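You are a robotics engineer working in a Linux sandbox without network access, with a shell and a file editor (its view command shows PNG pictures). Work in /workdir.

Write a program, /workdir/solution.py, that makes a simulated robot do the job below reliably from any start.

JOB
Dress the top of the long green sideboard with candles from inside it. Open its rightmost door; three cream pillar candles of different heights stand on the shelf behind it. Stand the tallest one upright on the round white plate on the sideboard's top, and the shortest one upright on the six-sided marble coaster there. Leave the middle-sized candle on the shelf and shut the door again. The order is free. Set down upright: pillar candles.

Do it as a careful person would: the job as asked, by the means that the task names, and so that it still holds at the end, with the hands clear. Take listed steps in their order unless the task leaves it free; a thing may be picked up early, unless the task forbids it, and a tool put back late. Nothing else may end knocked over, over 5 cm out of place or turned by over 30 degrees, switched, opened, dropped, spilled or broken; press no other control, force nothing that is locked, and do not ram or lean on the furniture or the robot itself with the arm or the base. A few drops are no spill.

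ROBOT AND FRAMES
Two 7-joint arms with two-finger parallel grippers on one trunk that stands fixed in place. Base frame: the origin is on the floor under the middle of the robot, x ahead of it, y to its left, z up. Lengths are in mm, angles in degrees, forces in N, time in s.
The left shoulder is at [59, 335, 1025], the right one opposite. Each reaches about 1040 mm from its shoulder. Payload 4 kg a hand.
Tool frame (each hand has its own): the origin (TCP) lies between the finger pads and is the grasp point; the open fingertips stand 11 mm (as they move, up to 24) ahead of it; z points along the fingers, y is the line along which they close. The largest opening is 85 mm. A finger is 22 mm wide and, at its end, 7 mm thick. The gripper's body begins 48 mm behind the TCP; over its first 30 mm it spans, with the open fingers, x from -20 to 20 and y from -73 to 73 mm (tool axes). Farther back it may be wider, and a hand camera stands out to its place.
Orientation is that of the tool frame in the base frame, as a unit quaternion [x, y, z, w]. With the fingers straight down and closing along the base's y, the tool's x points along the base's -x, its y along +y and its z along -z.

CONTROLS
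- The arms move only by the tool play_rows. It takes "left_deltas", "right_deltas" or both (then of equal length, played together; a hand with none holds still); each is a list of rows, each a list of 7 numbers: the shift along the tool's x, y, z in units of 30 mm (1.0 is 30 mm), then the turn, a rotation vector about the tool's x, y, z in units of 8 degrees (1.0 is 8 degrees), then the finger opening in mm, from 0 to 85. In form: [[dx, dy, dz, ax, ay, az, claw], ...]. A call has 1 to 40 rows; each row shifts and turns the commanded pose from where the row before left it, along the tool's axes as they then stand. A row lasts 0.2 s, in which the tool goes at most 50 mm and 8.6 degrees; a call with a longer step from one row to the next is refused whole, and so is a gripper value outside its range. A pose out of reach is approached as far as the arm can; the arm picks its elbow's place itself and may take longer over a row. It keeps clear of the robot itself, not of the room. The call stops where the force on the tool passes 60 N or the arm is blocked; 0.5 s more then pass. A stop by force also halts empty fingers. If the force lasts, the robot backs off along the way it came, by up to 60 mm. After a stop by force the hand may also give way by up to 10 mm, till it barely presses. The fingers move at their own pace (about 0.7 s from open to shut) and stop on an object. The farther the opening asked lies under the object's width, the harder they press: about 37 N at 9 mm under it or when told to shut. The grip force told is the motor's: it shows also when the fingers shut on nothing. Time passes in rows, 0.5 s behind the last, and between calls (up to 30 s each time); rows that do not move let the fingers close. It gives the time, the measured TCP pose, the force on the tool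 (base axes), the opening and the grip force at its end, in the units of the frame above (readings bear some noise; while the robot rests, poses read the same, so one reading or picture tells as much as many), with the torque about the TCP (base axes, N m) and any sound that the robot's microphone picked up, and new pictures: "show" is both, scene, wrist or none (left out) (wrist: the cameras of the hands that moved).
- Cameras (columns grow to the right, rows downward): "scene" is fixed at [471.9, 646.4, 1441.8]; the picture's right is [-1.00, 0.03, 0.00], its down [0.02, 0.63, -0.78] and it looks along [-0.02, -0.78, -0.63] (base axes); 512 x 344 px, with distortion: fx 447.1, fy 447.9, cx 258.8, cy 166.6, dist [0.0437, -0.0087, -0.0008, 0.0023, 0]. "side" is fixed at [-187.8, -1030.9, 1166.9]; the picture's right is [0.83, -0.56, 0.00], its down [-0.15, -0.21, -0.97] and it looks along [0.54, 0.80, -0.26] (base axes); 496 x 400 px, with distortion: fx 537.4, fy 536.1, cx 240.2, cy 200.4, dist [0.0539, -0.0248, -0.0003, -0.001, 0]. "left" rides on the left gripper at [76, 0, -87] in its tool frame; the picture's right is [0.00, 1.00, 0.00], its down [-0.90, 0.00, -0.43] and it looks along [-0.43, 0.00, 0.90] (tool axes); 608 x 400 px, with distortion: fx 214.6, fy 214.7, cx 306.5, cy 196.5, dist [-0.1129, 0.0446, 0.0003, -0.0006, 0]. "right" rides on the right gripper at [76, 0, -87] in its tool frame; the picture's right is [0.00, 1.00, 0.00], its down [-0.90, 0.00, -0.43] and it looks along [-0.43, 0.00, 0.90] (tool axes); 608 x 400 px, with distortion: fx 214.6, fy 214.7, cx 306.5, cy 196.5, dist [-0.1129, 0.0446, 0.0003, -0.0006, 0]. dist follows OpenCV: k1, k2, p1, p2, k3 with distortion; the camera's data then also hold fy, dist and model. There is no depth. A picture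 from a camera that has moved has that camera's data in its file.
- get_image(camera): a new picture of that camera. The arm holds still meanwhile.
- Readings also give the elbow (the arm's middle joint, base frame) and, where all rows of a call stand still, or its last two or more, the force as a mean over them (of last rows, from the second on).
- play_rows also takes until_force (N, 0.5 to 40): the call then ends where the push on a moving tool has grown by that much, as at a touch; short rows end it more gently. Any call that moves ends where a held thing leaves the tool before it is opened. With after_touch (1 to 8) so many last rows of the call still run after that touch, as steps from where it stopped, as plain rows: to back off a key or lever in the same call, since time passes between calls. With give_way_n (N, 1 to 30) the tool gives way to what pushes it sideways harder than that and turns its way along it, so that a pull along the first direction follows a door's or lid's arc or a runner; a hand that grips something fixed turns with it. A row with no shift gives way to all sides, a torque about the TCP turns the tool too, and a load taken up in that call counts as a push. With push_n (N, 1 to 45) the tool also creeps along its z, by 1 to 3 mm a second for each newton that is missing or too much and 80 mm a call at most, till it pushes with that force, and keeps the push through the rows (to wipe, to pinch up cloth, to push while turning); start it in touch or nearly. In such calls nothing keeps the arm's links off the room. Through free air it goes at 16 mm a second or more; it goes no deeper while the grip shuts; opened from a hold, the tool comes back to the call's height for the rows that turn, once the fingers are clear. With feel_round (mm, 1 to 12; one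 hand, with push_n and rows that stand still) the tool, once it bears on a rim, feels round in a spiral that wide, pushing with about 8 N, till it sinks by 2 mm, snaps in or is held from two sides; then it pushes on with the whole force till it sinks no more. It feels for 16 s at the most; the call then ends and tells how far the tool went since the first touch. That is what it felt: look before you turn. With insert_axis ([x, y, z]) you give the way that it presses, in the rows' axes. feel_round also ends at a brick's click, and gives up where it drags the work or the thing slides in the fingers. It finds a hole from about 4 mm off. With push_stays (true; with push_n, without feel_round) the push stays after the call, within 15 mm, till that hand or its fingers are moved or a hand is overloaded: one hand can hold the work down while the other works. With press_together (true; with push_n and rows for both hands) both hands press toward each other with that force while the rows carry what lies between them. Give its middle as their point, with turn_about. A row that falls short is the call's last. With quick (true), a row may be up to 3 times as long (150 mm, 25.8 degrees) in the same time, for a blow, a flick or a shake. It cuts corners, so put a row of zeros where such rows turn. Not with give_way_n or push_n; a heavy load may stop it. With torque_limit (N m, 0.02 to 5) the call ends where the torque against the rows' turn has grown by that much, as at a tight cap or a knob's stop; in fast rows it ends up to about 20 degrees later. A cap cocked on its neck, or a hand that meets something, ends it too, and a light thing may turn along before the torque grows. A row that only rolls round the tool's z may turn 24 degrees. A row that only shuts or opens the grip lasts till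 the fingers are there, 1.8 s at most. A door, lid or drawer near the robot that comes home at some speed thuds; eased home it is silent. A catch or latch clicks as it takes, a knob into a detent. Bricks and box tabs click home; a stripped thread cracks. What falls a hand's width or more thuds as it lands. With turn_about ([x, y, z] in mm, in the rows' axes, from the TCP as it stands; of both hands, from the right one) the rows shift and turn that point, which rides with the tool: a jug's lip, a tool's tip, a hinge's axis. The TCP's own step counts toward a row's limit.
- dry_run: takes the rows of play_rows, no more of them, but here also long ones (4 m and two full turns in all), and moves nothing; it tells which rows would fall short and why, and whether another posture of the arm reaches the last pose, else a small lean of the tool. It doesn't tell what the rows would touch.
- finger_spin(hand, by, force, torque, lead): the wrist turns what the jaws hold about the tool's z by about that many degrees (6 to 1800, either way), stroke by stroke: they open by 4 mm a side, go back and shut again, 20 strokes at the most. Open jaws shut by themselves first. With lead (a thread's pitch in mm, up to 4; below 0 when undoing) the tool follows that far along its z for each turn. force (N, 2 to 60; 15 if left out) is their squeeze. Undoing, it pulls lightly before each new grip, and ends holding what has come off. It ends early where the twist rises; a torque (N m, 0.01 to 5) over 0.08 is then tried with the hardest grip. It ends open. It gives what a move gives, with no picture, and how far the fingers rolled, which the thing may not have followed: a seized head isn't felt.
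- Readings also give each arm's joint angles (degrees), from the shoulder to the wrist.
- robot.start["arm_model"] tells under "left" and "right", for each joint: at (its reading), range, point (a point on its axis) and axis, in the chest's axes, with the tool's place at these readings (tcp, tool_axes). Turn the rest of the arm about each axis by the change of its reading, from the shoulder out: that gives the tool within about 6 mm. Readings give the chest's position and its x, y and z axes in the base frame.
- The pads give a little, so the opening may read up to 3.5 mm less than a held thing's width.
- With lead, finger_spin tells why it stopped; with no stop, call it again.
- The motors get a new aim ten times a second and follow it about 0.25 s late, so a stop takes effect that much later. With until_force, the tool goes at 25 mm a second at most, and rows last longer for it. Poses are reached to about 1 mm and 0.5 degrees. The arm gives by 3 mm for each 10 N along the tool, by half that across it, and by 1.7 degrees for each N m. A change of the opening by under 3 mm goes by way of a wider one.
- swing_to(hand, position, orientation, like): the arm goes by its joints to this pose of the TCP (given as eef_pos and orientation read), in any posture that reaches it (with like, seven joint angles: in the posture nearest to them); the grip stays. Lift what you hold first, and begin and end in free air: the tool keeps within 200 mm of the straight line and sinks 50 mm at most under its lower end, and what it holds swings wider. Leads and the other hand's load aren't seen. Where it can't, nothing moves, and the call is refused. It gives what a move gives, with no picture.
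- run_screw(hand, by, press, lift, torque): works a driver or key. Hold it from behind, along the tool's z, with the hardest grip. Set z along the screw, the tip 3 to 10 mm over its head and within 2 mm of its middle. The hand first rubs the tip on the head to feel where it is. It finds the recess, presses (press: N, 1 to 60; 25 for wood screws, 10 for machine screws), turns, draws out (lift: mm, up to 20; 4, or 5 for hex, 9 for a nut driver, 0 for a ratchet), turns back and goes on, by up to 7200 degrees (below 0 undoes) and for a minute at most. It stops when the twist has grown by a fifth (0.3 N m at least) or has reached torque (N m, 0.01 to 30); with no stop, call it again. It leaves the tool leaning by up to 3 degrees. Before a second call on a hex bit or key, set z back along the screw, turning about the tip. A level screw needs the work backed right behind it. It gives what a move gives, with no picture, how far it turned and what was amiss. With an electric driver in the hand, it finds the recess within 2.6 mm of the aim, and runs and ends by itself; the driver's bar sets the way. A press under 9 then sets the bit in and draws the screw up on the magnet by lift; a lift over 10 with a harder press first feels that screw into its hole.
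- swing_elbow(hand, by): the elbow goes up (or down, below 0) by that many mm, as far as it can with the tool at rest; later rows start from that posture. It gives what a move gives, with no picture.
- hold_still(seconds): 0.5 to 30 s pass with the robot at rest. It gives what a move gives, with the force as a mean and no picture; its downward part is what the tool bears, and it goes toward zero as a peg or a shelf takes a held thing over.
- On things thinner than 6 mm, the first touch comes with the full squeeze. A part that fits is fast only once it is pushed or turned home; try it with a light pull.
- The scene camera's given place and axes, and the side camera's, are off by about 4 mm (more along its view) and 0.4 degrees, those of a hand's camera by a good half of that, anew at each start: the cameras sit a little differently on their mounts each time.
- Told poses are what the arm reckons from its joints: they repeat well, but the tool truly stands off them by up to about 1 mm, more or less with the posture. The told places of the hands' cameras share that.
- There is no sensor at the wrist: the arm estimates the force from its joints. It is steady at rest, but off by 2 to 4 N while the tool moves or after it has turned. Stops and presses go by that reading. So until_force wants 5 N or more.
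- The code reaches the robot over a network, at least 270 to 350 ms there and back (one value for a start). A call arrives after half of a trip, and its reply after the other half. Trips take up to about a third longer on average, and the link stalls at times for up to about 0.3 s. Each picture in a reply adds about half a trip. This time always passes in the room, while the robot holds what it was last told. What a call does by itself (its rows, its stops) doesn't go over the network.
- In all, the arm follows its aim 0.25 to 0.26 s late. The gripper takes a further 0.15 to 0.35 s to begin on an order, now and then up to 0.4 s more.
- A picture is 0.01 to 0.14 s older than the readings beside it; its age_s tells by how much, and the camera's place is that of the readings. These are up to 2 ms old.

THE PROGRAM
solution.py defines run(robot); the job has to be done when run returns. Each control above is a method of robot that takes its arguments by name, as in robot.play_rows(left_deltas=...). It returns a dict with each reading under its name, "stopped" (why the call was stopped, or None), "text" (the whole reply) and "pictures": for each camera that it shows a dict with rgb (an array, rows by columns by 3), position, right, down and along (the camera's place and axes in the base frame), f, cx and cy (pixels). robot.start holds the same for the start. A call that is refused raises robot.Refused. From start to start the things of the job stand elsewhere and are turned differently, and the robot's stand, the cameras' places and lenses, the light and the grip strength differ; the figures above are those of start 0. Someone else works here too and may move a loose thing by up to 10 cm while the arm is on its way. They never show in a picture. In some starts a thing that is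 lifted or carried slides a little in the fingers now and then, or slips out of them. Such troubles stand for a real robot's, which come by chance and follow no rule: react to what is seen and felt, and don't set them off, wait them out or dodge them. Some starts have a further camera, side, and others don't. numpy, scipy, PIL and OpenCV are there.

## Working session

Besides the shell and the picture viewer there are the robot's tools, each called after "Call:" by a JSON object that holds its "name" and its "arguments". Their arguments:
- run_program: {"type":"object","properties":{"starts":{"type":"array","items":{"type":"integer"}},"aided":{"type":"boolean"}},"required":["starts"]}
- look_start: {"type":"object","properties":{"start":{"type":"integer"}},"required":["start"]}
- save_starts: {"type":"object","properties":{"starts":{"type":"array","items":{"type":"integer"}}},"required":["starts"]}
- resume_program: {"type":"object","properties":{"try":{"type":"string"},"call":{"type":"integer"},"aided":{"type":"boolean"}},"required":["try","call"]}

Start 0 reads:
t: 0.0
left_eef_pos: [501.4, 209.4, 1037.2]
left_orientation: [0.0, 1.0, 0.0, -0.001]
left_wrist_force: [0.0, 0.0, 0.0]
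left_moment: [0.0, 0.0, 0.0]
left_finger_gap: 85.2
left_finger_force: 0.0
left_joint angles: [-6.0, 24.5, -32.5, 81.0, 13.1, 78.4, 153.2]
left_elbow: [230.1, 354.0, 1409.1]
right_eef_pos: [494.2, -226.1, 1001.4]
right_orientation: [0.0, 1.0, 0.0, 0.0]
right_wrist_force: [0.0, 0.0, 0.0]
right_moment: [0.0, 0.0, 0.0]
right_finger_gap: 85.2
right_finger_force: 0.0
right_joint angles: [-22.0, 31.7, -57.3, 87.5, 27.1, 75.7, 141.9]
right_elbow: [257.9, -419.1, 1386.0]
chest position: [-0.1, 0.1, 1024.9]
chest axes: [[1.0, -0.0002, 0.0], [0.0002, 1.0, 0.0], [0.0, 0.0, 1.0]]
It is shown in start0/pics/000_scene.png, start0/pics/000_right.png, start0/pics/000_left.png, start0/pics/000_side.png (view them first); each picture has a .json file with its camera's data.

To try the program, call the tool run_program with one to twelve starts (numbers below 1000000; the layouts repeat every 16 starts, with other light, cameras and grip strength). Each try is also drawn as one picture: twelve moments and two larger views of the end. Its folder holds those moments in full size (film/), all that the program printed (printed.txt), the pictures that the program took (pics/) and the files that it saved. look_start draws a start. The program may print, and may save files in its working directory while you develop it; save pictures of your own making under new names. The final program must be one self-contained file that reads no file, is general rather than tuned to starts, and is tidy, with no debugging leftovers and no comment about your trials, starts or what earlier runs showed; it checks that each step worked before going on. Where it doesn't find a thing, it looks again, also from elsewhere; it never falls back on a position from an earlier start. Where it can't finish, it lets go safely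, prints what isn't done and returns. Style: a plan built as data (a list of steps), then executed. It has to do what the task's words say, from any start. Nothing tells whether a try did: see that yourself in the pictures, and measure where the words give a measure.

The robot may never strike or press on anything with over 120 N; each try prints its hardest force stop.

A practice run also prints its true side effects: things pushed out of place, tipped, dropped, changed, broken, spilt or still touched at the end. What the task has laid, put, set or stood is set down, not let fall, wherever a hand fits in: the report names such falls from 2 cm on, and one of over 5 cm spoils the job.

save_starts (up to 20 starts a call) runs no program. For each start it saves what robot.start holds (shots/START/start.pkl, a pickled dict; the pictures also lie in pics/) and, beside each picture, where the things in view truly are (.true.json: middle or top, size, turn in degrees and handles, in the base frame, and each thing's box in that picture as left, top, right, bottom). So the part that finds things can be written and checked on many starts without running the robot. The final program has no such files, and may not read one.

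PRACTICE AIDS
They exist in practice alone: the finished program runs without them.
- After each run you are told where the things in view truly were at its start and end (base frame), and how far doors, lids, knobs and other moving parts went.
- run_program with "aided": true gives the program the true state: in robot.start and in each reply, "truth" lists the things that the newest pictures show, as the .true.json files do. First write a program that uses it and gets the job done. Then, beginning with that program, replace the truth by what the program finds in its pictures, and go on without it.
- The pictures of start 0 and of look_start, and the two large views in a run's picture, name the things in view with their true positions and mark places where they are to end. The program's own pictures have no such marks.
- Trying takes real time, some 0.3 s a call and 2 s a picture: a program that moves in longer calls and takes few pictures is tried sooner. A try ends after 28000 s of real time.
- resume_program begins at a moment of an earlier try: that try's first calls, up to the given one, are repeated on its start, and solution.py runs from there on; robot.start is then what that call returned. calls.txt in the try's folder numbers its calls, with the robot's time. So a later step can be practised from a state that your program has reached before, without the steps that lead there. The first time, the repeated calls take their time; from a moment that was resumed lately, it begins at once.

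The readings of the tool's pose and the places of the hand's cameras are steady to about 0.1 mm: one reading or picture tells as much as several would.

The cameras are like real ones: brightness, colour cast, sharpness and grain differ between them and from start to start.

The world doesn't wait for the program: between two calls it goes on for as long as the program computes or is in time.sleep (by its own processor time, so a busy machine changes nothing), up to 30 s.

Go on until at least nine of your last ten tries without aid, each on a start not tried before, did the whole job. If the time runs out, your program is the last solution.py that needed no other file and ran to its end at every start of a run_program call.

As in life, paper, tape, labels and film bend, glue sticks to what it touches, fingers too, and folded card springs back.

```bash
cd /workdir; ls -laR . | head -50; cat start0/pics/*.json; nproc; free -g; python3 -c "import cv2, scipy, numpy; print(cv2.__version__, scipy.__version__, numpy.__version__)"
```

```text
.:
total 16
drwxr-xr-x  4 agent agent 4096 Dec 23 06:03 .
drwxr-xr-x 22 root  root  4096 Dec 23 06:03 ..
drwxr-xr-x  2 agent agent 4096 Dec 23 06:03 pics
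drwxr-xr-x  3 agent agent 4096 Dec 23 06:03 start0

./pics:
total 8
drwxr-xr-x 2 agent agent 4096 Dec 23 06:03 .
drwxr-xr-x 4 agent agent 4096 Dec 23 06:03 ..

./start0:
total 12
drwxr-xr-x 3 agent agent 4096 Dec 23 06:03 .
drwxr-xr-x 4 agent agent 4096 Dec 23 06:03 ..
drwxr-xr-x 2 agent agent 4096 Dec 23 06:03 pics

./start0/pics:
total 1152
drwxr-xr-x 2 agent agent   4096 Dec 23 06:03 .
drwxr-xr-x 3 agent agent   4096 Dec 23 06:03 ..
-rw-r--r-- 1 agent agent    269 Jan  1  1970 000_left.json
-rw-r--r-- 1 agent agent 349766 Jan  1  1970 000_left.png
-rw-r--r-- 1 agent agent    269 Jan  1  1970 000_right.json
-rw-r--r-- 1 agent agent 258790 Jan  1  1970 000_right.png
-rw-r--r-- 1 agent agent    275 Jan  1  1970 000_scene.json
-rw-r--r-- 1 agent agent 228290 Jan  1  1970 000_scene.png
-rw-r--r-- 1 agent agent    277 Jan  1  1970 000_side.json
-rw-r--r-- 1 agent agent 308583 Jan  1  1970 000_side.png
{"position": [425.5, 209.5, 1124.7], "right": [0.0011, 1.0, 0.0005], "down": [0.9031, -0.0012, 0.4294], "along": [0.4294, -0.0, -0.9031], "f": 214.6, "cx": 306.5, "cy": 196.5, "fy": 214.7, "dist": [-0.1129, 0.0446, 0.0003, -0.0006, 0], "model": "radial", "age_s": 0.03}{"position": [418.3, -226.2, 1087.8], "right": [0.0008, 1.0, 0.0005], "down": [0.9027, -0.001, 0.4303], "along": [0.4303, 0.0, -0.9027], "f": 214.6, "cx": 306.5, "cy": 196.5, "fy": 214.7, "dist": [-0.1129, 0.0446, 0.0003, -0.0006, 0], "model": "radial", "age_s": 0.025}{"position": [471.9, 646.4, 1441.8], "right": [-0.9995, 0.0301, 0.0], "down": [0.0189, 0.6273, -0.7785], "along": [-0.0234, -0.7782, -0.6276], "f": 447.1, "cx": 258.8, "cy": 166.6, "fy": 447.9, "dist": [0.0437, -0.0087, -0.0008, 0.0023, 0], "model": "radial", "age_s": 0.085}{"position": [-187.8, -1030.9, 1166.9], "right": [0.8264, -0.5631, 0.0], "down":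 [-0.146, -0.2143, -0.9658], "along": [0.5439, 0.7981, -0.2593], "f": 537.4, "cx": 240.2, "cy": 200.4, "fy": 536.1, "dist": [0.0539, -0.0248, -0.0003, -0.001, 0], "model": "radial", "age_s": 0.065}2
               total        used        free      shared  buff/cache   available
Mem:               3           0           3           0           0           3
Swap:              0           0           0
4.12.0 1.16.1 2.3.5
```

View /workdir/start0/pics/000_scene.png

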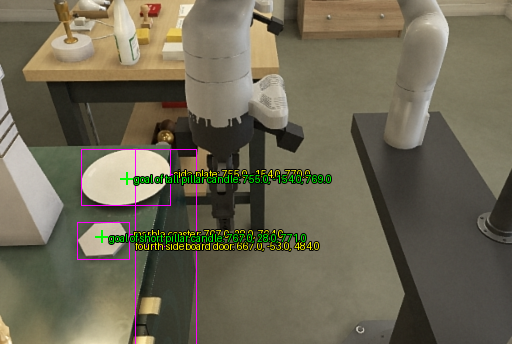

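View /workdir/start0/pics/000_right.png

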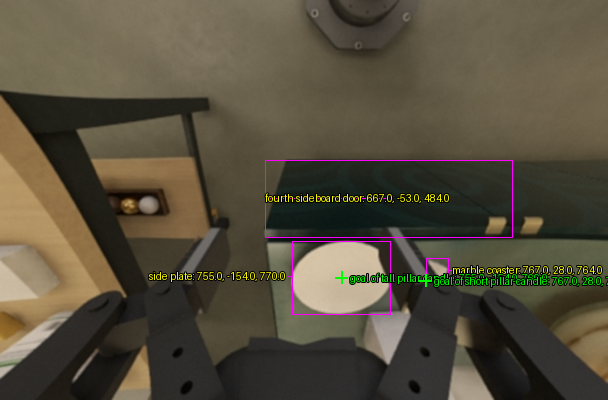

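View /workdir/start0/pics/000_left.png

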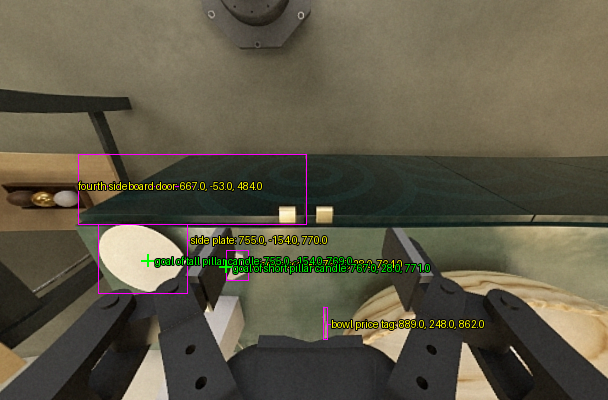

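View /workdir/start0/pics/000_side.png

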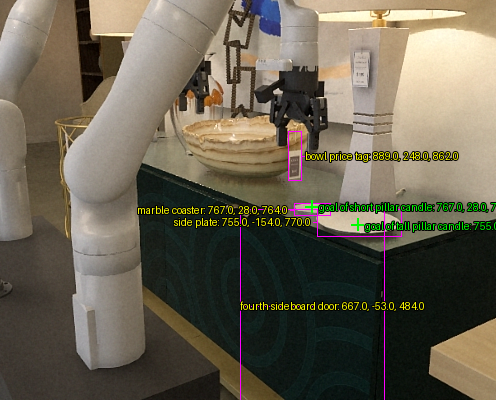

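Call:
{"name": "save_starts", "arguments": {"starts": [0,1,2,3,4,5,6,7,8,9,10,11,12,13,14,15]}}

```text
shots/0: start.pkl, pics/000_scene.true.json, pics/000_right.true.json, pics/000_left.true.json, pics/000_side.true.json
shots/1: start.pkl, pics/000_scene.true.json, pics/000_right.true.json, pics/000_left.true.json, pics/000_side.true.json
shots/2: start.pkl, pics/000_scene.true.json, pics/000_right.true.json, pics/000_left.true.json, pics/000_side.true.json
shots/3: start.pkl, pics/000_scene.true.json, pics/000_right.true.json, pics/000_left.true.json, pics/000_side.true.json
shots/4: start.pkl, pics/000_scene.true.json, pics/000_right.true.json, pics/000_left.true.json, pics/000_side.true.json
shots/5: start.pkl, pics/000_scene.true.json, pics/000_right.true.json, pics/000_left.true.json, pics/000_side.true.json
shots/6: start.pkl, pics/000_scene.true.json, pics/000_right.true.json, pics/000_left.true.json, pics/000_side.true.json
shots/7: start.pkl, pics/000_scene.true.json, pics/000_right.true.json, pics/000_left.true.json, pics/000_side.true.json
shots/8: start.pkl, pics/000_scene.true.json, pics/000_right.true.json, pics/000_left.true.json, pics/000_side.true.json
shots/9: start.pkl, pics/000_scene.true.json, pics/000_right.true.json, pics/000_left.true.json, pics/000_side.true.json
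shots/10: start.pkl, pics/000_scene.true.json, pics/000_right.true.json, pics/000_left.true.json, pics/000_side.true.json
shots/11: start.pkl, pics/000_scene.true.json, pics/000_right.true.json, pics/000_left.true.json, pics/000_side.true.json
shots/12: start.pkl, pics/000_scene.true.json, pics/000_right.true.json, pics/000_left.true.json, pics/000_side.true.json
shots/13: start.pkl, pics/000_scene.true.json, pics/000_right.true.json, pics/000_left.true.json, pics/000_side.true.json
shots/14: start.pkl, pics/000_scene.true.json, pics/000_right.true.json, pics/000_left.true.json, pics/000_side.true.json
shots/15: start.pkl, pics/000_scene.true.json, pics/000_right.true.json, pics/000_left.true.json, pics/000_side.true.json
```

```bash
cd /workdir; ls shots/0 shots/0/pics; for f in shots/0/pics/*.true.json; do echo $f; cat $f; echo; done; python3 -c "
import pickle
d=pickle.load(open('shots/0/start.pkl','rb'))
for k,v in d.items():
    if k=='pictures':
        for c,p in v.items(): print(c,{a:(b if a!='rgb' else b.shape) for a,b in p.items()})
    else: print(k,repr(v))
"
```

```text
shots/0:
pics
start.pkl

shots/0/pics:
000_left.json
000_left.png
000_left.true.json
000_right.json
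000_right.png
000_right.true.json
000_scene.json
000_scene.png
000_scene.true.json
000_side.json
000_side.png
000_side.true.json
shots/0/pics/000_left.true.json
{"time_s": 0.0, "things": [{"name": "fourth sideboard door", "centre": [667.0, -53.0, 484.0], "handles": [[643.0, 167.0, 735.0]], "moves": "turns", "axis": [0.0, 0.0, 1.0], "pivot": [663.0, -300.0, 0.0], "now": 0.0, "shut_open": [0.0, 108.0], "box": [78, 154, 306, 224]}, {"name": "side plate", "centre": [755.0, -154.0, 770.0], "size": [200.0, 197.0, 20.0], "yaw": -175.0, "tilt": 0, "foot_top_z": [760.0, 780.0], "box": [98, 224, 187, 293]}, {"name": "marble coaster", "centre": [767.0, 28.0, 764.0], "size": [87.0, 100.0, 8.0], "yaw": -86.0, "tilt": 0, "foot_top_z": [760.0, 768.0], "box": [226, 250, 248, 280]}, {"name": "bowl price tag", "centre": [889.0, 248.0, 862.0], "moves": "turns", "axis": [-0.8, 0.6, 0.0], "pivot": [889.0, 248.0, 954.0], "now": -0.0, "shut_open": [-2.0, 150.0], "box": [323, 307, 327, 339]}]}
shots/0/pics/000_right.true.json
{"time_s": 0.0, "things": [{"name": "fourth sideboard door", "centre": [667.0, -53.0, 484.0], "handles": [[643.0, 167.0, 735.0]], "moves": "turns", "axis": [0.0, 0.0, 1.0], "pivot": [663.0, -300.0, 0.0], "now": 0.0, "shut_open": [0.0, 108.0], "box": [265, 160, 512, 237]}, {"name": "side plate", "centre": [755.0, -154.0, 770.0], "size": [200.0, 197.0, 20.0], "yaw": -175.0, "tilt": 0, "foot_top_z": [760.0, 780.0], "box": [292, 241, 390, 314]}, {"name": "marble coaster", "centre": [767.0, 28.0, 764.0], "size": [87.0, 100.0, 8.0], "yaw": -86.0, "tilt": 0, "foot_top_z": [760.0, 768.0], "box": [426, 258, 448, 279]}, {"name": "bowl price tag", "centre": [889.0, 248.0, 862.0], "moves": "turns", "axis": [-0.8, 0.6, 0.0], "pivot": [889.0, 248.0, 954.0], "now": -0.0, "shut_open": [-2.0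, 150.0]}]}
shots/0/pics/000_scene.true.json
{"time_s": 0.0, "things": [{"name": "fourth sideboard door", "centre": [667.0, -53.0, 484.0], "handles": [[643.0, 167.0, 735.0]], "moves": "turns", "axis": [0.0, 0.0, 1.0], "pivot": [663.0, -300.0, 0.0], "now": 0.0, "shut_open": [0.0, 108.0], "box": [135, 149, 196, 345]}, {"name": "side plate", "centre": [755.0, -154.0, 770.0], "size": [200.0, 197.0, 20.0], "yaw": -175.0, "tilt": 0, "foot_top_z": [760.0, 780.0], "box": [81, 149, 170, 205]}, {"name": "marble coaster", "centre": [767.0, 28.0, 764.0], "size": [87.0, 100.0, 8.0], "yaw": -86.0, "tilt": 0, "foot_top_z": [760.0, 768.0], "box": [77, 222, 129, 259]}, {"name": "bowl price tag", "centre": [889.0, 248.0, 862.0], "moves": "turns", "axis": [-0.8, 0.6, 0.0], "pivot": [889.0, 248.0, 954.0], "now": -0.0, "shut_open": [-2.0, 150.0]}]}
shots/0/pics/000_side.true.json
{"time_s": 0.0, "things": [{"name": "fourth sideboard door", "centre": [667.0, -53.0, 484.0], "handles": [[643.0, 167.0, 735.0]], "moves": "turns", "axis": [0.0, 0.0, 1.0], "pivot": [663.0, -300.0, 0.0], "now": 0.0, "shut_open": [0.0, 108.0], "box": [240, 209, 384, 405]}, {"name": "side plate", "centre": [755.0, -154.0, 770.0], "size": [200.0, 197.0, 20.0], "yaw": -175.0, "tilt": 0, "foot_top_z": [760.0, 780.0], "box": [317, 209, 401, 236]}, {"name": "marble coaster", "centre": [767.0, 28.0, 764.0], "size": [87.0, 100.0, 8.0], "yaw": -86.0, "tilt": 0, "foot_top_z": [760.0, 768.0], "box": [294, 203, 330, 215]}, {"name": "bowl price tag", "centre": [889.0, 248.0, 862.0], "moves": "turns", "axis": [-0.8, 0.6, 0.0], "pivot": [889.0, 248.0, 954.0], "now": -0.0, "shut_open": [-2.0, 150.0], "box": [288, 131, 301, 180]}]}
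stopped None
text 't: 0.0\nleft_eef_pos: [501.4, 209.4, 1037.2]\nleft_orientation: [0.0, 1.0, 0.0, -0.001]\nleft_wrist_force: [0.0, 0.0, 0.0]\nleft_moment: [0.0, 0.0, 0.0]\nleft_finger_gap: 85.2\nleft_finger_force: 0.0\nleft_joint angles: [-6.0, 24.5, -32.5, 81.0, 13.1, 78.4, 153.2]\nleft_elbow: [230.1, 354.0, 1409.1]\nright_eef_pos: [494.2, -226.1, 1001.4]\nright_orientation: [0.0, 1.0, 0.0, 0.0]\nright_wrist_force: [0.0, 0.0, 0.0]\nright_moment: [0.0, 0.0, 0.0]\nright_finger_gap: 85.2\nright_finger_force: 0.0\nright_joint angles: [-22.0, 31.7, -57.3, 87.5, 27.1, 75.7, 141.9]\nright_elbow: [257.9, -419.1, 1386.0]\nchest position: [-0.1, 0.1, 1024.9]\nchest axes: [[1.0, -0.0002, 0.0], [0.0002, 1.0, 0.0], [0.0, 0.0, 1.0]]'
t 0.0
left_eef_pos [501.4, 209.4, 1037.2]
left_orientation [0.0, 1.0, 0.0, -0.001]
left_wrist_force [0.0, 0.0, 0.0]
left_moment [0.0, 0.0, 0.0]
left_finger_gap 85.2
left_finger_force 0.0
left_joint angles [-6.0, 24.5, -32.5, 81.0, 13.1, 78.4, 153.2]
left_elbow [230.1, 354.0, 1409.1]
right_eef_pos [494.2, -226.1, 1001.4]
right_orientation [0.0, 1.0, 0.0, 0.0]
right_wrist_force [0.0, 0.0, 0.0]
right_moment [0.0, 0.0, 0.0]
right_finger_gap 85.2
right_finger_force 0.0
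right_joint angles [-22.0, 31.7, -57.3, 87.5, 27.1, 75.7, 141.9]
right_elbow [257.9, -419.1, 1386.0]
chest position [-0.1, 0.1, 1024.9]
chest axes [[1.0, -0.0002, 0.0], [0.0002, 1.0, 0.0], [0.0, 0.0, 1.0]]
scene {'position': array([ 471.9,  646.4, 1441.8]), 'right': array([-0.9995,  0.0301,  0.    ]), 'down': array([ 0.0189,  0.6273, -0.7785]), 'along': array([-0.0234, -0.7782, -0.6276]), 'f': 447.1, 'cx': 258.8, 'cy': 166.6, 'fy': 447.9, 'dist': array([ 0.0437, -0.0087, -0.0008,  0.0023,  0.    ]), 'model': 'radial', 'age_s': 0.085, 'rgb': (344, 512, 3)}
right {'position': array([ 418.3, -226.2, 1087.8]), 'right': array([8.e-04, 1.e+00, 5.e-04]), 'down': array([ 0.9027, -0.001 ,  0.4303]), 'along': array([ 0.4303,  0.    , -0.9027]), 'f': 214.6, 'cx': 306.5, 'cy': 196.5, 'fy': 214.7, 'dist': array([-0.1129,  0.0446,  0.0003, -0.0006,  0.    ]), 'model': 'radial', 'age_s': 0.025, 'rgb': (400, 608, 3)}
left {'position': array([ 425.5,  209.5, 1124.7]), 'right': array([1.1e-03, 1.0e+00, 5.0e-04]), 'down': array([ 0.9031, -0.0012,  0.4294]), 'along': array([ 0.4294, -0.    , -0.9031]), 'f': 214.6, 'cx': 306.5, 'cy': 196.5, 'fy': 214.7, 'dist': array([-0.1129,  0.0446,  0.0003, -0.0006,  0.    ]), 'model': 'radial', 'age_s': 0.03, 'rgb': (400, 608, 3)}
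side {'position': array([ -187.8, -1030.9,  1166.9]), 'right': array([ 0.8264, -0.5631,  0.    ]), 'down': array([-0.146 , -0.2143, -0.9658]), 'along': array([ 0.5439,  0.7981, -0.2593]), 'f': 537.4, 'cx': 240.2, 'cy': 200.4, 'fy': 536.1, 'dist': array([ 0.0539, -0.0248, -0.0003, -0.001 ,  0.    ]), 'model': 'radial', 'age_s': 0.065, 'rgb': (400, 496, 3)}
arm_model {'left': {'at': [-6.01, 24.51, -32.53, 81.0, 13.13, 78.36, 153.2], 'range': [[-175.0, 175.0], [-126.0, 126.0], [-175.0, 175.0], [2.0, 145.0], [-175.0, 175.0], [-117.0, 117.0], [-175.0, 175.0]], 'point': [[60.0, 330.0, -128.4], [59.4, 335.3, 0.0], [145.6, 350.8, 191.4], [229.8, 354.3, 384.3], [409.4, 256.5, 343.4], [501.8, 209.5, 321.8], [501.5, 209.4, 154.4]], 'axis': [[0.0, 0.0, -1.0], [-0.1047, 0.9945, 0.0], [0.4125, 0.0434, 0.9099], [0.3983, 0.8897, -0.223], [0.8737, -0.442, -0.2031], [0.4513, 0.8924, -0.0006], [-0.0014, 0.0001, -1.0]], 'slides': [False, False, False, False, False, False, False], 'tcp': [501.3, 209.4, 12.3], 'tool_axes': [[-1.0, 0.0005, 0.0014], [0.0005, 1.0, 0.0001], [-0.0014, 0.0001, -1.0]]}, 'right': {'at': [-22.04, 31.72, -57.26, 87.48, 27.14, 75.72, 141.9], 'range': [[-175.0, 175.0], [-126.0, 126.0], [-175.0, 175.0], [2.0, 145.0], [-175.0, 175.0], [-117.0, 117.0], [-175.0, 175.0]], 'point': [[60.0, -330.0, -128.4], [58.0, -335.0, 0.0], [158.1, -382.4, 179.0], [257.7, -419.0, 360.7], [413.8, -289.5, 312.1], [494.5, -226.0, 286.0], [494.3, -225.9, 118.6]], 'axis': [[0.0, 0.0, 1.0], [0.3752, 0.9269, 0.0], [-0.4873, 0.1973, -0.8506], [-0.4603, 0.7698, 0.4422], [-0.7628, -0.5978, 0.2467], [-0.6168, 0.7871, 0.0001], [0.0002, -0.0001, 1.0]], 'slides': [False, False, False, False, False, False, False], 'tcp': [494.3, -225.9, -23.5], 'tool_axes': [[-1.0, 0.0003, 0.0002], [0.0003, 1.0, 0.0001],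 [-0.0002, 0.0001, -1.0]]}}
```

```bash
cd /workdir; python3 -c "
import pickle,json,glob
import numpy as np
for s in range(16):
    d=pickle.load(open(f'shots/{s}/start.pkl','rb'))
    th={}
    for f in glob.glob(f'shots/{s}/pics/*.true.json'):
        for t in json.load(open(f))['things']: th[t['name']]=t
    print(s,list(d['pictures']),d['left_eef_pos'],d['right_eef_pos'],d['chest position'],d['chest axes'][0], d['pictures']['scene']['position'])
    for n,t in th.items():
        print('    ',n,{k:v for k,v in t.items() if k not in('name','box','moves','tilt')})
"
python3 -c "
from PIL import Image
import glob
for cam in ['scene','left','right','side']:
    ims=[Image.open(f'shots/{s}/pics/000_{cam}.png') for s in range(16)]
    w,h=ims[0].size
    for half in range(2):
        M=Image.new('RGB',(w*3,h*3))
        for i,im in enumerate(ims[half*8:half*8+8]): M.paste(im,((i%3)*w,(i//3)*h))
        M.save(f'pics/m_{cam}_{half}.png')
"
```

```text
0 ['scene', 'right', 'left', 'side'] [501.4, 209.4, 1037.2] [494.2, -226.1, 1001.4] [-0.1, 0.1, 1024.9] [1.0, -0.0002, 0.0] [ 471.9  646.4 1441.8]
     fourth sideboard door {'centre': [667.0, -53.0, 484.0], 'handles': [[643.0, 167.0, 735.0]], 'axis': [0.0, 0.0, 1.0], 'pivot': [663.0, -300.0, 0.0], 'now': 0.0, 'shut_open': [0.0, 108.0]}
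     side plate {'centre': [755.0, -154.0, 770.0], 'size': [200.0, 197.0, 20.0], 'yaw': -175.0, 'foot_top_z': [760.0, 780.0]}
     marble coaster {'centre': [767.0, 28.0, 764.0], 'size': [87.0, 100.0, 8.0], 'yaw': -86.0, 'foot_top_z': [760.0, 768.0]}
     bowl price tag {'centre': [889.0, 248.0, 862.0], 'axis': [-0.8, 0.6, 0.0], 'pivot': [889.0, 248.0, 954.0], 'now': -0.0, 'shut_open': [-2.0, 150.0]}
1 ['scene', 'right', 'left', 'side'] [518.6, 253.8, 1014.2] [521.1, -153.8, 1009.8] [-0.0, 0.2, 1024.7] [1.0, -0.0002, 0.0] [ 109.  -684.5 1246.2]
     fourth sideboard door {'centre': [667.0, 47.0, 484.0], 'handles': [[643.0, 267.0, 735.0]], 'axis': [0.0, 0.0, 1.0], 'pivot': [663.0, -200.0, 0.0], 'now': 0.0, 'shut_open': [0.0, 108.0]}
     side plate {'centre': [849.0, -124.0, 770.0], 'size': [200.0, 197.0, 20.0], 'yaw': -93.0, 'foot_top_z': [760.0, 780.0]}
     marble coaster {'centre': [805.0, 233.0, 764.0], 'size': [87.0, 100.0, 8.0], 'yaw': -27.0, 'foot_top_z': [760.0, 768.0]}
     bowl price tag {'centre': [889.0, 348.0, 862.0], 'axis': [-0.8, 0.6, 0.0], 'pivot': [889.0, 348.0, 954.0], 'now': -0.0, 'shut_open': [-2.0, 150.0]}
     right lamp price tag {'centre': [878.0, 80.0, 1151.0], 'axis': [0.0, 1.0, 0.0], 'pivot': [878.0, 80.0, 1235.0], 'now': -0.0, 'shut_open': [-2.0, 150.0]}
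2 ['scene', 'right', 'left', 'side'] [487.4, 240.0, 1067.2] [521.6, -153.5, 1018.3] [-0.1, -0.0, 1024.8] [1.0, -0.0002, 0.0] [  43.8 -874.8 1599.8]
     fourth sideboard door {'centre': [667.0, -3.0, 484.0], 'handles': [[643.0, 217.0, 735.0]], 'axis': [0.0, 0.0, 1.0], 'pivot': [663.0, -250.0, 0.0], 'now': 0.0, 'shut_open': [0.0, 108.0]}
     side plate {'centre': [770.0, -150.0, 770.0], 'size': [200.0, 197.0, 20.0], 'yaw': -90.0, 'foot_top_z': [760.0, 780.0]}
     marble coaster {'centre': [872.0, 221.0, 764.0], 'size': [87.0, 100.0, 8.0], 'yaw': -66.0, 'foot_top_z': [760.0, 768.0]}
     right lamp price tag {'centre': [878.0, 30.0, 1151.0], 'axis': [0.0, 1.0, 0.0], 'pivot': [878.0, 30.0, 1235.0], 'now': -0.0, 'shut_open': [-2.0, 150.0]}
3 ['scene', 'right', 'left', 'side'] [491.8, 230.9, 1027.9] [465.4, -280.9, 1049.1] [0.1, 0.3, 1024.8] [1.0, -0.0002, 0.0] [ 376.7  608.3 1464.5]
     fourth sideboard door {'centre': [667.0, -53.0, 484.0], 'handles': [[643.0, 167.0, 735.0]], 'axis': [0.0, 0.0, 1.0], 'pivot': [663.0, -300.0, 0.0], 'now': 0.0, 'shut_open': [0.0, 108.0]}
     side plate {'centre': [770.0, -200.0, 770.0], 'size': [200.0, 197.0, 20.0], 'yaw': -90.0, 'foot_top_z': [760.0, 780.0]}
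     marble coaster {'centre': [779.0, -20.0, 764.0], 'size': [87.0, 100.0, 8.0], 'yaw': -29.0, 'foot_top_z': [760.0, 768.0]}
     bowl price tag {'centre': [889.0, 248.0, 862.0], 'axis': [-0.8, 0.6, 0.0], 'pivot': [889.0, 248.0, 954.0], 'now': -0.0, 'shut_open': [-2.0, 150.0]}
4 ['scene', 'right', 'left', 'side'] [471.2, 270.2, 1060.4] [443.5, -119.9, 1072.7] [-0.1, 0.0, 1024.7] [1.0, 0.0, 0.0] [  498.8 -1046.7  1487.2]
     fourth sideboard door {'centre': [580.0, 80.0, 484.0], 'handles': [[407.0, 220.0, 735.0]], 'axis': [0.0, 0.0, 1.0], 'pivot': [751.0, -97.0, 0.0], 'now': 0.0, 'shut_open': [0.0, 108.0]}
     side plate {'centre': [757.0, 49.0, 770.0], 'size': [200.0, 197.0, 20.0], 'yaw': -45.0, 'foot_top_z': [760.0, 780.0]}
     marble coaster {'centre': [571.0, 196.0, 764.0], 'size': [87.0, 100.0, 8.0], 'yaw': -99.0, 'foot_top_z': [760.0, 768.0]}
     right lamp price tag {'centre': [705.0, 253.0, 1151.0], 'axis': [-0.71, 0.71, 0.0], 'pivot': [706.0, 253.0, 1235.0], 'now': -0.0, 'shut_open': [-2.0, 150.0]}
     bowl price tag {'centre': [524.0, 451.0, 862.0], 'axis': [-0.99, -0.14, 0.0], 'pivot': [524.0, 451.0, 954.0], 'now': -0.0, 'shut_open': [-2.0, 150.0]}
     right marble lamp {'centre': [746.0, 293.0, 1143.0], 'size': [121.0, 115.0, 766.0], 'yaw': -45.0, 'foot_top_z': [760.0, 1526.0]}
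     right marble lamp knob {'centre': [722.0, 269.0, 1288.0], 'handles': [[717.0, 265.0, 1288.0]], 'axis': [0.71, 0.71, 0.0], 'pivot': [733.0, 281.0, 1288.0], 'now': 90.0, 'shut_open': [0.0, 90.0]}
     right lampshade {'centre': [746.0, 293.0, 1400.0], 'size': [410.0, 410.0, 271.0], 'yaw': -45.0, 'foot_top_z': [1265.0, 1536.0]}
5 ['scene', 'right', 'left', 'side'] [413.4, 200.8, 1077.0] [509.9, -187.7, 1021.9] [-0.0, 0.0, 1024.8] [1.0, 0.0, 0.0] [ 567.1 -886.3 1685.4]
     fourth sideboard door {'centre': [580.0, 80.0, 484.0], 'handles': [[407.0, 220.0, 735.0]], 'axis': [0.0, 0.0, 1.0], 'pivot': [751.0, -97.0, 0.0], 'now': 0.0, 'shut_open': [0.0, 108.0]}
     side plate {'centre': [757.0, 49.0, 770.0], 'size': [200.0, 197.0, 20.0], 'yaw': -45.0, 'foot_top_z': [760.0, 780.0]}
     marble coaster {'centre': [583.0, 163.0, 764.0], 'size': [87.0, 100.0, 8.0], 'yaw': 12.0, 'foot_top_z': [760.0, 768.0]}
     right lamp price tag {'centre': [705.0, 253.0, 1151.0], 'axis': [-0.71, 0.71, 0.0], 'pivot': [706.0, 253.0, 1235.0], 'now': -0.0, 'shut_open': [-2.0, 150.0]}
     bowl price tag {'centre': [524.0, 451.0, 862.0], 'axis': [-0.99, -0.14, 0.0], 'pivot': [524.0, 451.0, 954.0], 'now': -0.0, 'shut_open': [-2.0, 150.0]}
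     right marble lamp {'centre': [746.0, 293.0, 1143.0], 'size': [121.0, 115.0, 766.0], 'yaw': -45.0, 'foot_top_z': [760.0, 1526.0]}
6 ['scene', 'right', 'left', 'side'] [492.8, 387.1, 1023.0] [448.8, -97.4, 1070.8] [0.1, 0.0, 1024.7] [1.0, 0.0004, 0.0] [ 550.3 -621.1 1386.7]
     fourth sideboard door {'centre': [650.0, 80.0, 484.0], 'handles': [[478.0, 220.0, 735.0]], 'axis': [0.0, 0.0, 1.0], 'pivot': [822.0, -96.0, 0.0], 'now': 0.0, 'shut_open': [0.0, 108.0]}
     side plate {'centre': [747.0, 102.0, 770.0], 'size': [200.0, 197.0, 20.0], 'yaw': -43.0, 'foot_top_z': [760.0, 780.0]}
     marble coaster {'centre': [715.0, 396.0, 764.0], 'size': [87.0, 100.0, 8.0], 'yaw': 162.0, 'foot_top_z': [760.0, 768.0]}
     bowl price tag {'centre': [594.0, 451.0, 862.0], 'axis': [-0.99, -0.14, 0.0], 'pivot': [594.0, 451.0, 954.0], 'now': -0.0, 'shut_open': [-2.0, 150.0]}
     right marble lamp {'centre': [817.0, 294.0, 1143.0], 'size': [121.0, 115.0, 766.0], 'yaw': -45.0, 'foot_top_z': [760.0, 1526.0]}
     right lamp price tag {'centre': [776.0, 253.0, 1151.0], 'axis': [-0.71, 0.71, 0.0], 'pivot': [776.0, 253.0, 1235.0], 'now': -0.0, 'shut_open': [-2.0, 150.0]}
     onyx bowl {'centre': [392.0, 671.0, 866.0], 'size': [594.0, 364.0, 212.0], 'yaw': -45.0, 'foot_top_z': [760.0, 972.0]}
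     painting price tag {'centre': [862.0, 570.0, 846.0], 'axis': [-0.71, 0.71, 0.0], 'pivot': [862.0, 570.0, 944.0], 'now': 0.0, 'shut_open': [-2.0, 150.0]}
7 ['scene', 'right', 'left', 'side'] [463.7, 284.9, 1078.9] [453.5, -79.9, 1091.5] [-0.0, -0.1, 1024.8] [1.0, 0.0, 0.0] [ 541.8 -612.6 1463.6]
     fourth sideboard door {'centre': [650.0, 80.0, 484.0], 'handles': [[478.0, 220.0, 735.0]], 'axis': [0.0, 0.0, 1.0], 'pivot': [822.0, -97.0, 0.0], 'now': 0.0, 'shut_open': [0.0, 108.0]}
     side plate {'centre': [843.0, 54.0, 770.0], 'size': [200.0, 197.0, 20.0], 'yaw': 126.0, 'foot_top_z': [760.0, 780.0]}
     marble coaster {'centre': [665.0, 370.0, 764.0], 'size': [87.0, 100.0, 8.0], 'yaw': 24.0, 'foot_top_z': [760.0, 768.0]}
     bowl price tag {'centre': [595.0, 451.0, 862.0], 'axis': [-0.99, -0.14, 0.0], 'pivot': [595.0, 451.0, 954.0], 'now': -0.0, 'shut_open': [-2.0, 150.0]}
     right lamp price tag {'centre': [776.0, 253.0, 1151.0], 'axis': [-0.71, 0.71, 0.0], 'pivot': [776.0, 253.0, 1235.0], 'now': -0.0, 'shut_open': [-2.0, 150.0]}
     right marble lamp {'centre': [817.0, 293.0, 1143.0], 'size': [121.0, 115.0, 766.0], 'yaw': -45.0, 'foot_top_z': [760.0, 1526.0]}
     right marble lamp knob {'centre': [793.0, 269.0, 1288.0], 'handles': [[788.0, 265.0, 1288.0]], 'axis': [0.71, 0.71, 0.0], 'pivot': [804.0, 281.0, 1288.0], 'now': 90.0, 'shut_open': [0.0, 90.0]}
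8 ['scene', 'right', 'left', 'side'] [480.7, 253.8, 1017.1] [444.7, -116.6, 1077.0] [0.0, 0.1, 1024.7] [1.0, 0.0004, 0.0] [  65.  -658.1 1271.9]
     fourth sideboard door {'centre': [650.0, 80.0, 484.0], 'handles': [[478.0, 220.0, 735.0]], 'axis': [0.0, 0.0, 1.0], 'pivot': [822.0, -96.0, 0.0], 'now': 0.0, 'shut_open': [0.0, 108.0]}
     side plate {'centre': [827.0, 28.0, 770.0], 'size': [200.0, 197.0, 20.0], 'yaw': 138.0, 'foot_top_z': [760.0, 780.0]}
     marble coaster {'centre': [689.0, 203.0, 764.0], 'size': [87.0, 100.0, 8.0], 'yaw': -86.0, 'foot_top_z': [760.0, 768.0]}
     bowl price tag {'centre': [594.0, 451.0, 862.0], 'axis': [-0.99, -0.14, 0.0], 'pivot': [594.0, 451.0, 954.0], 'now': -0.0, 'shut_open': [-2.0, 150.0]}
     right lamp price tag {'centre': [776.0, 253.0, 1151.0], 'axis': [-0.71, 0.71, 0.0], 'pivot': [776.0, 253.0, 1235.0], 'now': -0.0, 'shut_open': [-2.0, 150.0]}
     right marble lamp {'centre': [817.0, 294.0, 1143.0], 'size': [121.0, 115.0, 766.0], 'yaw': -45.0, 'foot_top_z': [760.0, 1526.0]}
     right marble lamp knob {'centre': [792.0, 270.0, 1288.0], 'handles': [[788.0, 265.0, 1288.0]], 'axis': [0.71, 0.71, 0.0], 'pivot': [804.0, 281.0, 1288.0], 'now': 90.0, 'shut_open': [0.0, 90.0]}
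9 ['scene', 'right', 'left', 'side'] [376.1, 3.1, 1057.6] [467.7, -418.1, 1102.7] [0.1, -0.1, 1024.8] [1.0, 0.0, 0.0] [ 410.   413.2 1482.4]
     fourth sideboard door {'centre': [646.0, -297.0, 484.0], 'handles': [[785.0, -124.0, 735.0]], 'axis': [0.0, 0.0, 1.0], 'pivot': [469.0, -468.0, 0.0], 'now': 0.0, 'shut_open': [0.0, 108.0]}
     side plate {'centre': [627.0, -520.0, 770.0], 'size': [200.0, 197.0, 20.0], 'yaw': -51.0, 'foot_top_z': [760.0, 780.0]}
     marble coaster {'centre': [772.0, -310.0, 764.0], 'size': [87.0, 100.0, 8.0], 'yaw': 108.0, 'foot_top_z': [760.0, 768.0]}
     right lamp price tag {'centre': [819.0, -423.0, 1151.0], 'axis': [0.71, 0.71, 0.0], 'pivot': [819.0, -423.0, 1235.0], 'now': -0.0, 'shut_open': [-2.0, 150.0]}
     right marble lamp {'centre': [859.0, -463.0, 1143.0], 'size': [121.0, 115.0, 766.0], 'yaw': -135.0, 'foot_top_z': [760.0, 1526.0]}
10 ['scene', 'right', 'left', 'side'] [415.0, 198.0, 1105.3] [485.7, -243.8, 1041.7] [-0.3, -0.0, 1024.8] [1.0, -0.0002, 0.0] [ 401.6  607.8 1440.5]
     fourth sideboard door {'centre': [667.0, -53.0, 484.0], 'handles': [[643.0, 167.0, 735.0]], 'axis': [0.0, 0.0, 1.0], 'pivot': [663.0, -300.0, 0.0], 'now': 0.0, 'shut_open': [0.0, 108.0]}
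     side plate {'centre': [759.0, -194.0, 770.0], 'size': [200.0, 197.0, 20.0], 'yaw': -4.0, 'foot_top_z': [760.0, 780.0]}
     marble coaster {'centre': [886.0, 114.0, 764.0], 'size': [87.0, 100.0, 8.0], 'yaw': -81.0, 'foot_top_z': [760.0, 768.0]}
11 ['scene', 'right', 'left', 'side'] [516.1, 355.6, 1015.4] [452.9, -80.1, 1098.4] [-0.1, -0.2, 1025.0] [1.0, 0.0, 0.0] [ 414.6 -793.4 1281.6]
     fourth sideboard door {'centre': [650.0, 80.0, 484.0], 'handles': [[478.0, 220.0, 735.0]], 'axis': [0.0, 0.0, 1.0], 'pivot': [822.0, -97.0, 0.0], 'now': 0.0, 'shut_open': [0.0, 108.0]}
     side plate {'centre': [902.0, 93.0, 770.0], 'size': [200.0, 197.0, 20.0], 'yaw': -128.0, 'foot_top_z': [760.0, 780.0]}
     marble coaster {'centre': [675.0, 164.0, 764.0], 'size': [87.0, 100.0, 8.0], 'yaw': 18.0, 'foot_top_z': [760.0, 768.0]}
     bowl price tag {'centre': [595.0, 451.0, 862.0], 'axis': [-0.99, -0.14, 0.0], 'pivot': [595.0, 451.0, 954.0], 'now': -0.0, 'shut_open': [-2.0, 150.0]}
     right marble lamp {'centre': [817.0, 293.0, 1143.0], 'size': [121.0, 115.0, 766.0], 'yaw': -45.0, 'foot_top_z': [760.0, 1526.0]}
     right lamp price tag {'centre': [776.0, 253.0, 1151.0], 'axis': [-0.71, 0.71, 0.0], 'pivot': [776.0, 253.0, 1235.0], 'now': -0.0, 'shut_open': [-2.0, 150.0]}
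     onyx bowl {'centre': [392.0, 671.0, 866.0], 'size': [594.0, 364.0, 212.0], 'yaw': -45.0, 'foot_top_z': [760.0, 972.0]}
     painting price tag {'centre': [862.0, 569.0, 846.0], 'axis': [-0.71, 0.71, 0.0], 'pivot': [862.0, 569.0, 944.0], 'now': 0.0, 'shut_open': [-2.0, 150.0]}
12 ['scene', 'right', 'left', 'side'] [493.6, 226.4, 1019.8] [527.1, -133.7, 1026.0] [-0.2, -0.0, 1024.7] [1.0, 0.0, 0.0] [ 714.3 -627.  1421.1]
     fourth sideboard door {'centre': [580.0, 80.0, 484.0], 'handles': [[407.0, 220.0, 735.0]], 'axis': [0.0, 0.0, 1.0], 'pivot': [751.0, -97.0, 0.0], 'now': 0.0, 'shut_open': [0.0, 108.0]}
     side plate {'centre': [783.0, 63.0, 770.0], 'size': [200.0, 197.0, 20.0], 'yaw': 42.0, 'foot_top_z': [760.0, 780.0]}
     marble coaster {'centre': [543.0, 187.0, 764.0], 'size': [87.0, 100.0, 8.0], 'yaw': 61.0, 'foot_top_z': [760.0, 768.0]}
     right lamp price tag {'centre': [705.0, 253.0, 1151.0], 'axis': [-0.71, 0.71, 0.0], 'pivot': [706.0, 253.0, 1235.0], 'now': -0.0, 'shut_open': [-2.0, 150.0]}
     right marble lamp {'centre': [746.0, 293.0, 1143.0], 'size': [121.0, 115.0, 766.0], 'yaw': -45.0, 'foot_top_z': [760.0, 1526.0]}
     bowl price tag {'centre': [524.0, 451.0, 862.0], 'axis': [-0.99, -0.14, 0.0], 'pivot': [524.0, 451.0, 954.0], 'now': -0.0, 'shut_open': [-2.0, 150.0]}
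13 ['scene', 'right', 'left', 'side'] [489.8, 234.5, 1025.4] [488.5, -239.0, 1046.7] [0.1, 0.1, 1024.7] [1.0, -0.0002, 0.0] [ -79.6 1393.6 2338. ]
     fourth sideboard door {'centre': [667.0, -53.0, 484.0], 'handles': [[643.0, 167.0, 735.0]], 'axis': [0.0, 0.0, 1.0], 'pivot': [663.0, -300.0, 0.0], 'now': 0.0, 'shut_open': [0.0, 108.0]}
     side plate {'centre': [744.0, -169.0, 770.0], 'size': [200.0, 197.0, 20.0], 'yaw': -180.0, 'foot_top_z': [760.0, 780.0]}
     marble coaster {'centre': [896.0, 143.0, 764.0], 'size': [87.0, 100.0, 8.0], 'yaw': -46.0, 'foot_top_z': [760.0, 768.0]}
     bowl price tag {'centre': [889.0, 248.0, 862.0], 'axis': [-0.8, 0.6, 0.0], 'pivot': [889.0, 248.0, 954.0], 'now': -0.0, 'shut_open': [-2.0, 150.0]}
14 ['scene', 'right', 'left', 'side'] [425.5, 338.8, 1109.3] [454.7, -67.3, 1094.0] [-0.3, -0.1, 1024.6] [1.0, 0.0, 0.0] [1059.3 -703.1 1619.4]
     fourth sideboard door {'centre': [580.0, 151.0, 484.0], 'handles': [[407.0, 290.0, 735.0]], 'axis': [0.0, 0.0, 1.0], 'pivot': [751.0, -26.0, 0.0], 'now': 0.0, 'shut_open': [0.0, 108.0]}
     side plate {'centre': [757.0, 120.0, 770.0], 'size': [200.0, 197.0, 20.0], 'yaw': -45.0, 'foot_top_z': [760.0, 780.0]}
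     marble coaster {'centre': [519.0, 366.0, 764.0], 'size': [87.0, 100.0, 8.0], 'yaw': 94.0, 'foot_top_z': [760.0, 768.0]}
     right lamp price tag {'centre': [705.0, 324.0, 1151.0], 'axis': [-0.71, 0.71, 0.0], 'pivot': [706.0, 324.0, 1235.0], 'now': -0.0, 'shut_open': [-2.0, 150.0]}
     bowl price tag {'centre': [524.0, 521.0, 862.0], 'axis': [-0.99, -0.14, 0.0], 'pivot': [524.0, 522.0, 954.0], 'now': -0.0, 'shut_open': [-2.0, 150.0]}
     right marble lamp {'centre': [746.0, 364.0, 1143.0], 'size': [121.0, 115.0, 766.0], 'yaw': -45.0, 'foot_top_z': [760.0, 1526.0]}
     right marble lamp knob {'centre': [722.0, 340.0, 1288.0], 'handles': [[717.0, 335.0, 1288.0]], 'axis': [0.71, 0.71, 0.0], 'pivot': [733.0, 351.0, 1288.0], 'now': 90.0, 'shut_open': [0.0, 90.0]}
     right lampshade {'centre': [746.0, 364.0, 1400.0], 'size': [410.0, 410.0, 271.0], 'yaw': -45.0, 'foot_top_z': [1265.0, 1536.0]}
15 ['scene', 'right', 'left', 'side'] [486.8, 241.6, 1063.1] [434.8, -149.5, 1052.2] [-0.1, 0.1, 1024.7] [1.0, -0.0002, 0.0] [ 358.  -665.6 1399.7]
     fourth sideboard door {'centre': [667.0, 47.0, 484.0], 'handles': [[643.0, 267.0, 735.0]], 'axis': [0.0, 0.0, 1.0], 'pivot': [663.0, -200.0, 0.0], 'now': 0.0, 'shut_open': [0.0, 108.0]}
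     side plate {'centre': [770.0, -100.0, 770.0], 'size': [200.0, 197.0, 20.0], 'yaw': -90.0, 'foot_top_z': [760.0, 780.0]}
     marble coaster {'centre': [892.0, 241.0, 764.0], 'size': [87.0, 100.0, 8.0], 'yaw': -89.0, 'foot_top_z': [760.0, 768.0]}
     right lamp price tag {'centre': [878.0, 80.0, 1151.0], 'axis': [0.0, 1.0, 0.0], 'pivot': [878.0, 80.0, 1235.0], 'now': -0.0, 'shut_open': [-2.0, 150.0]}
```

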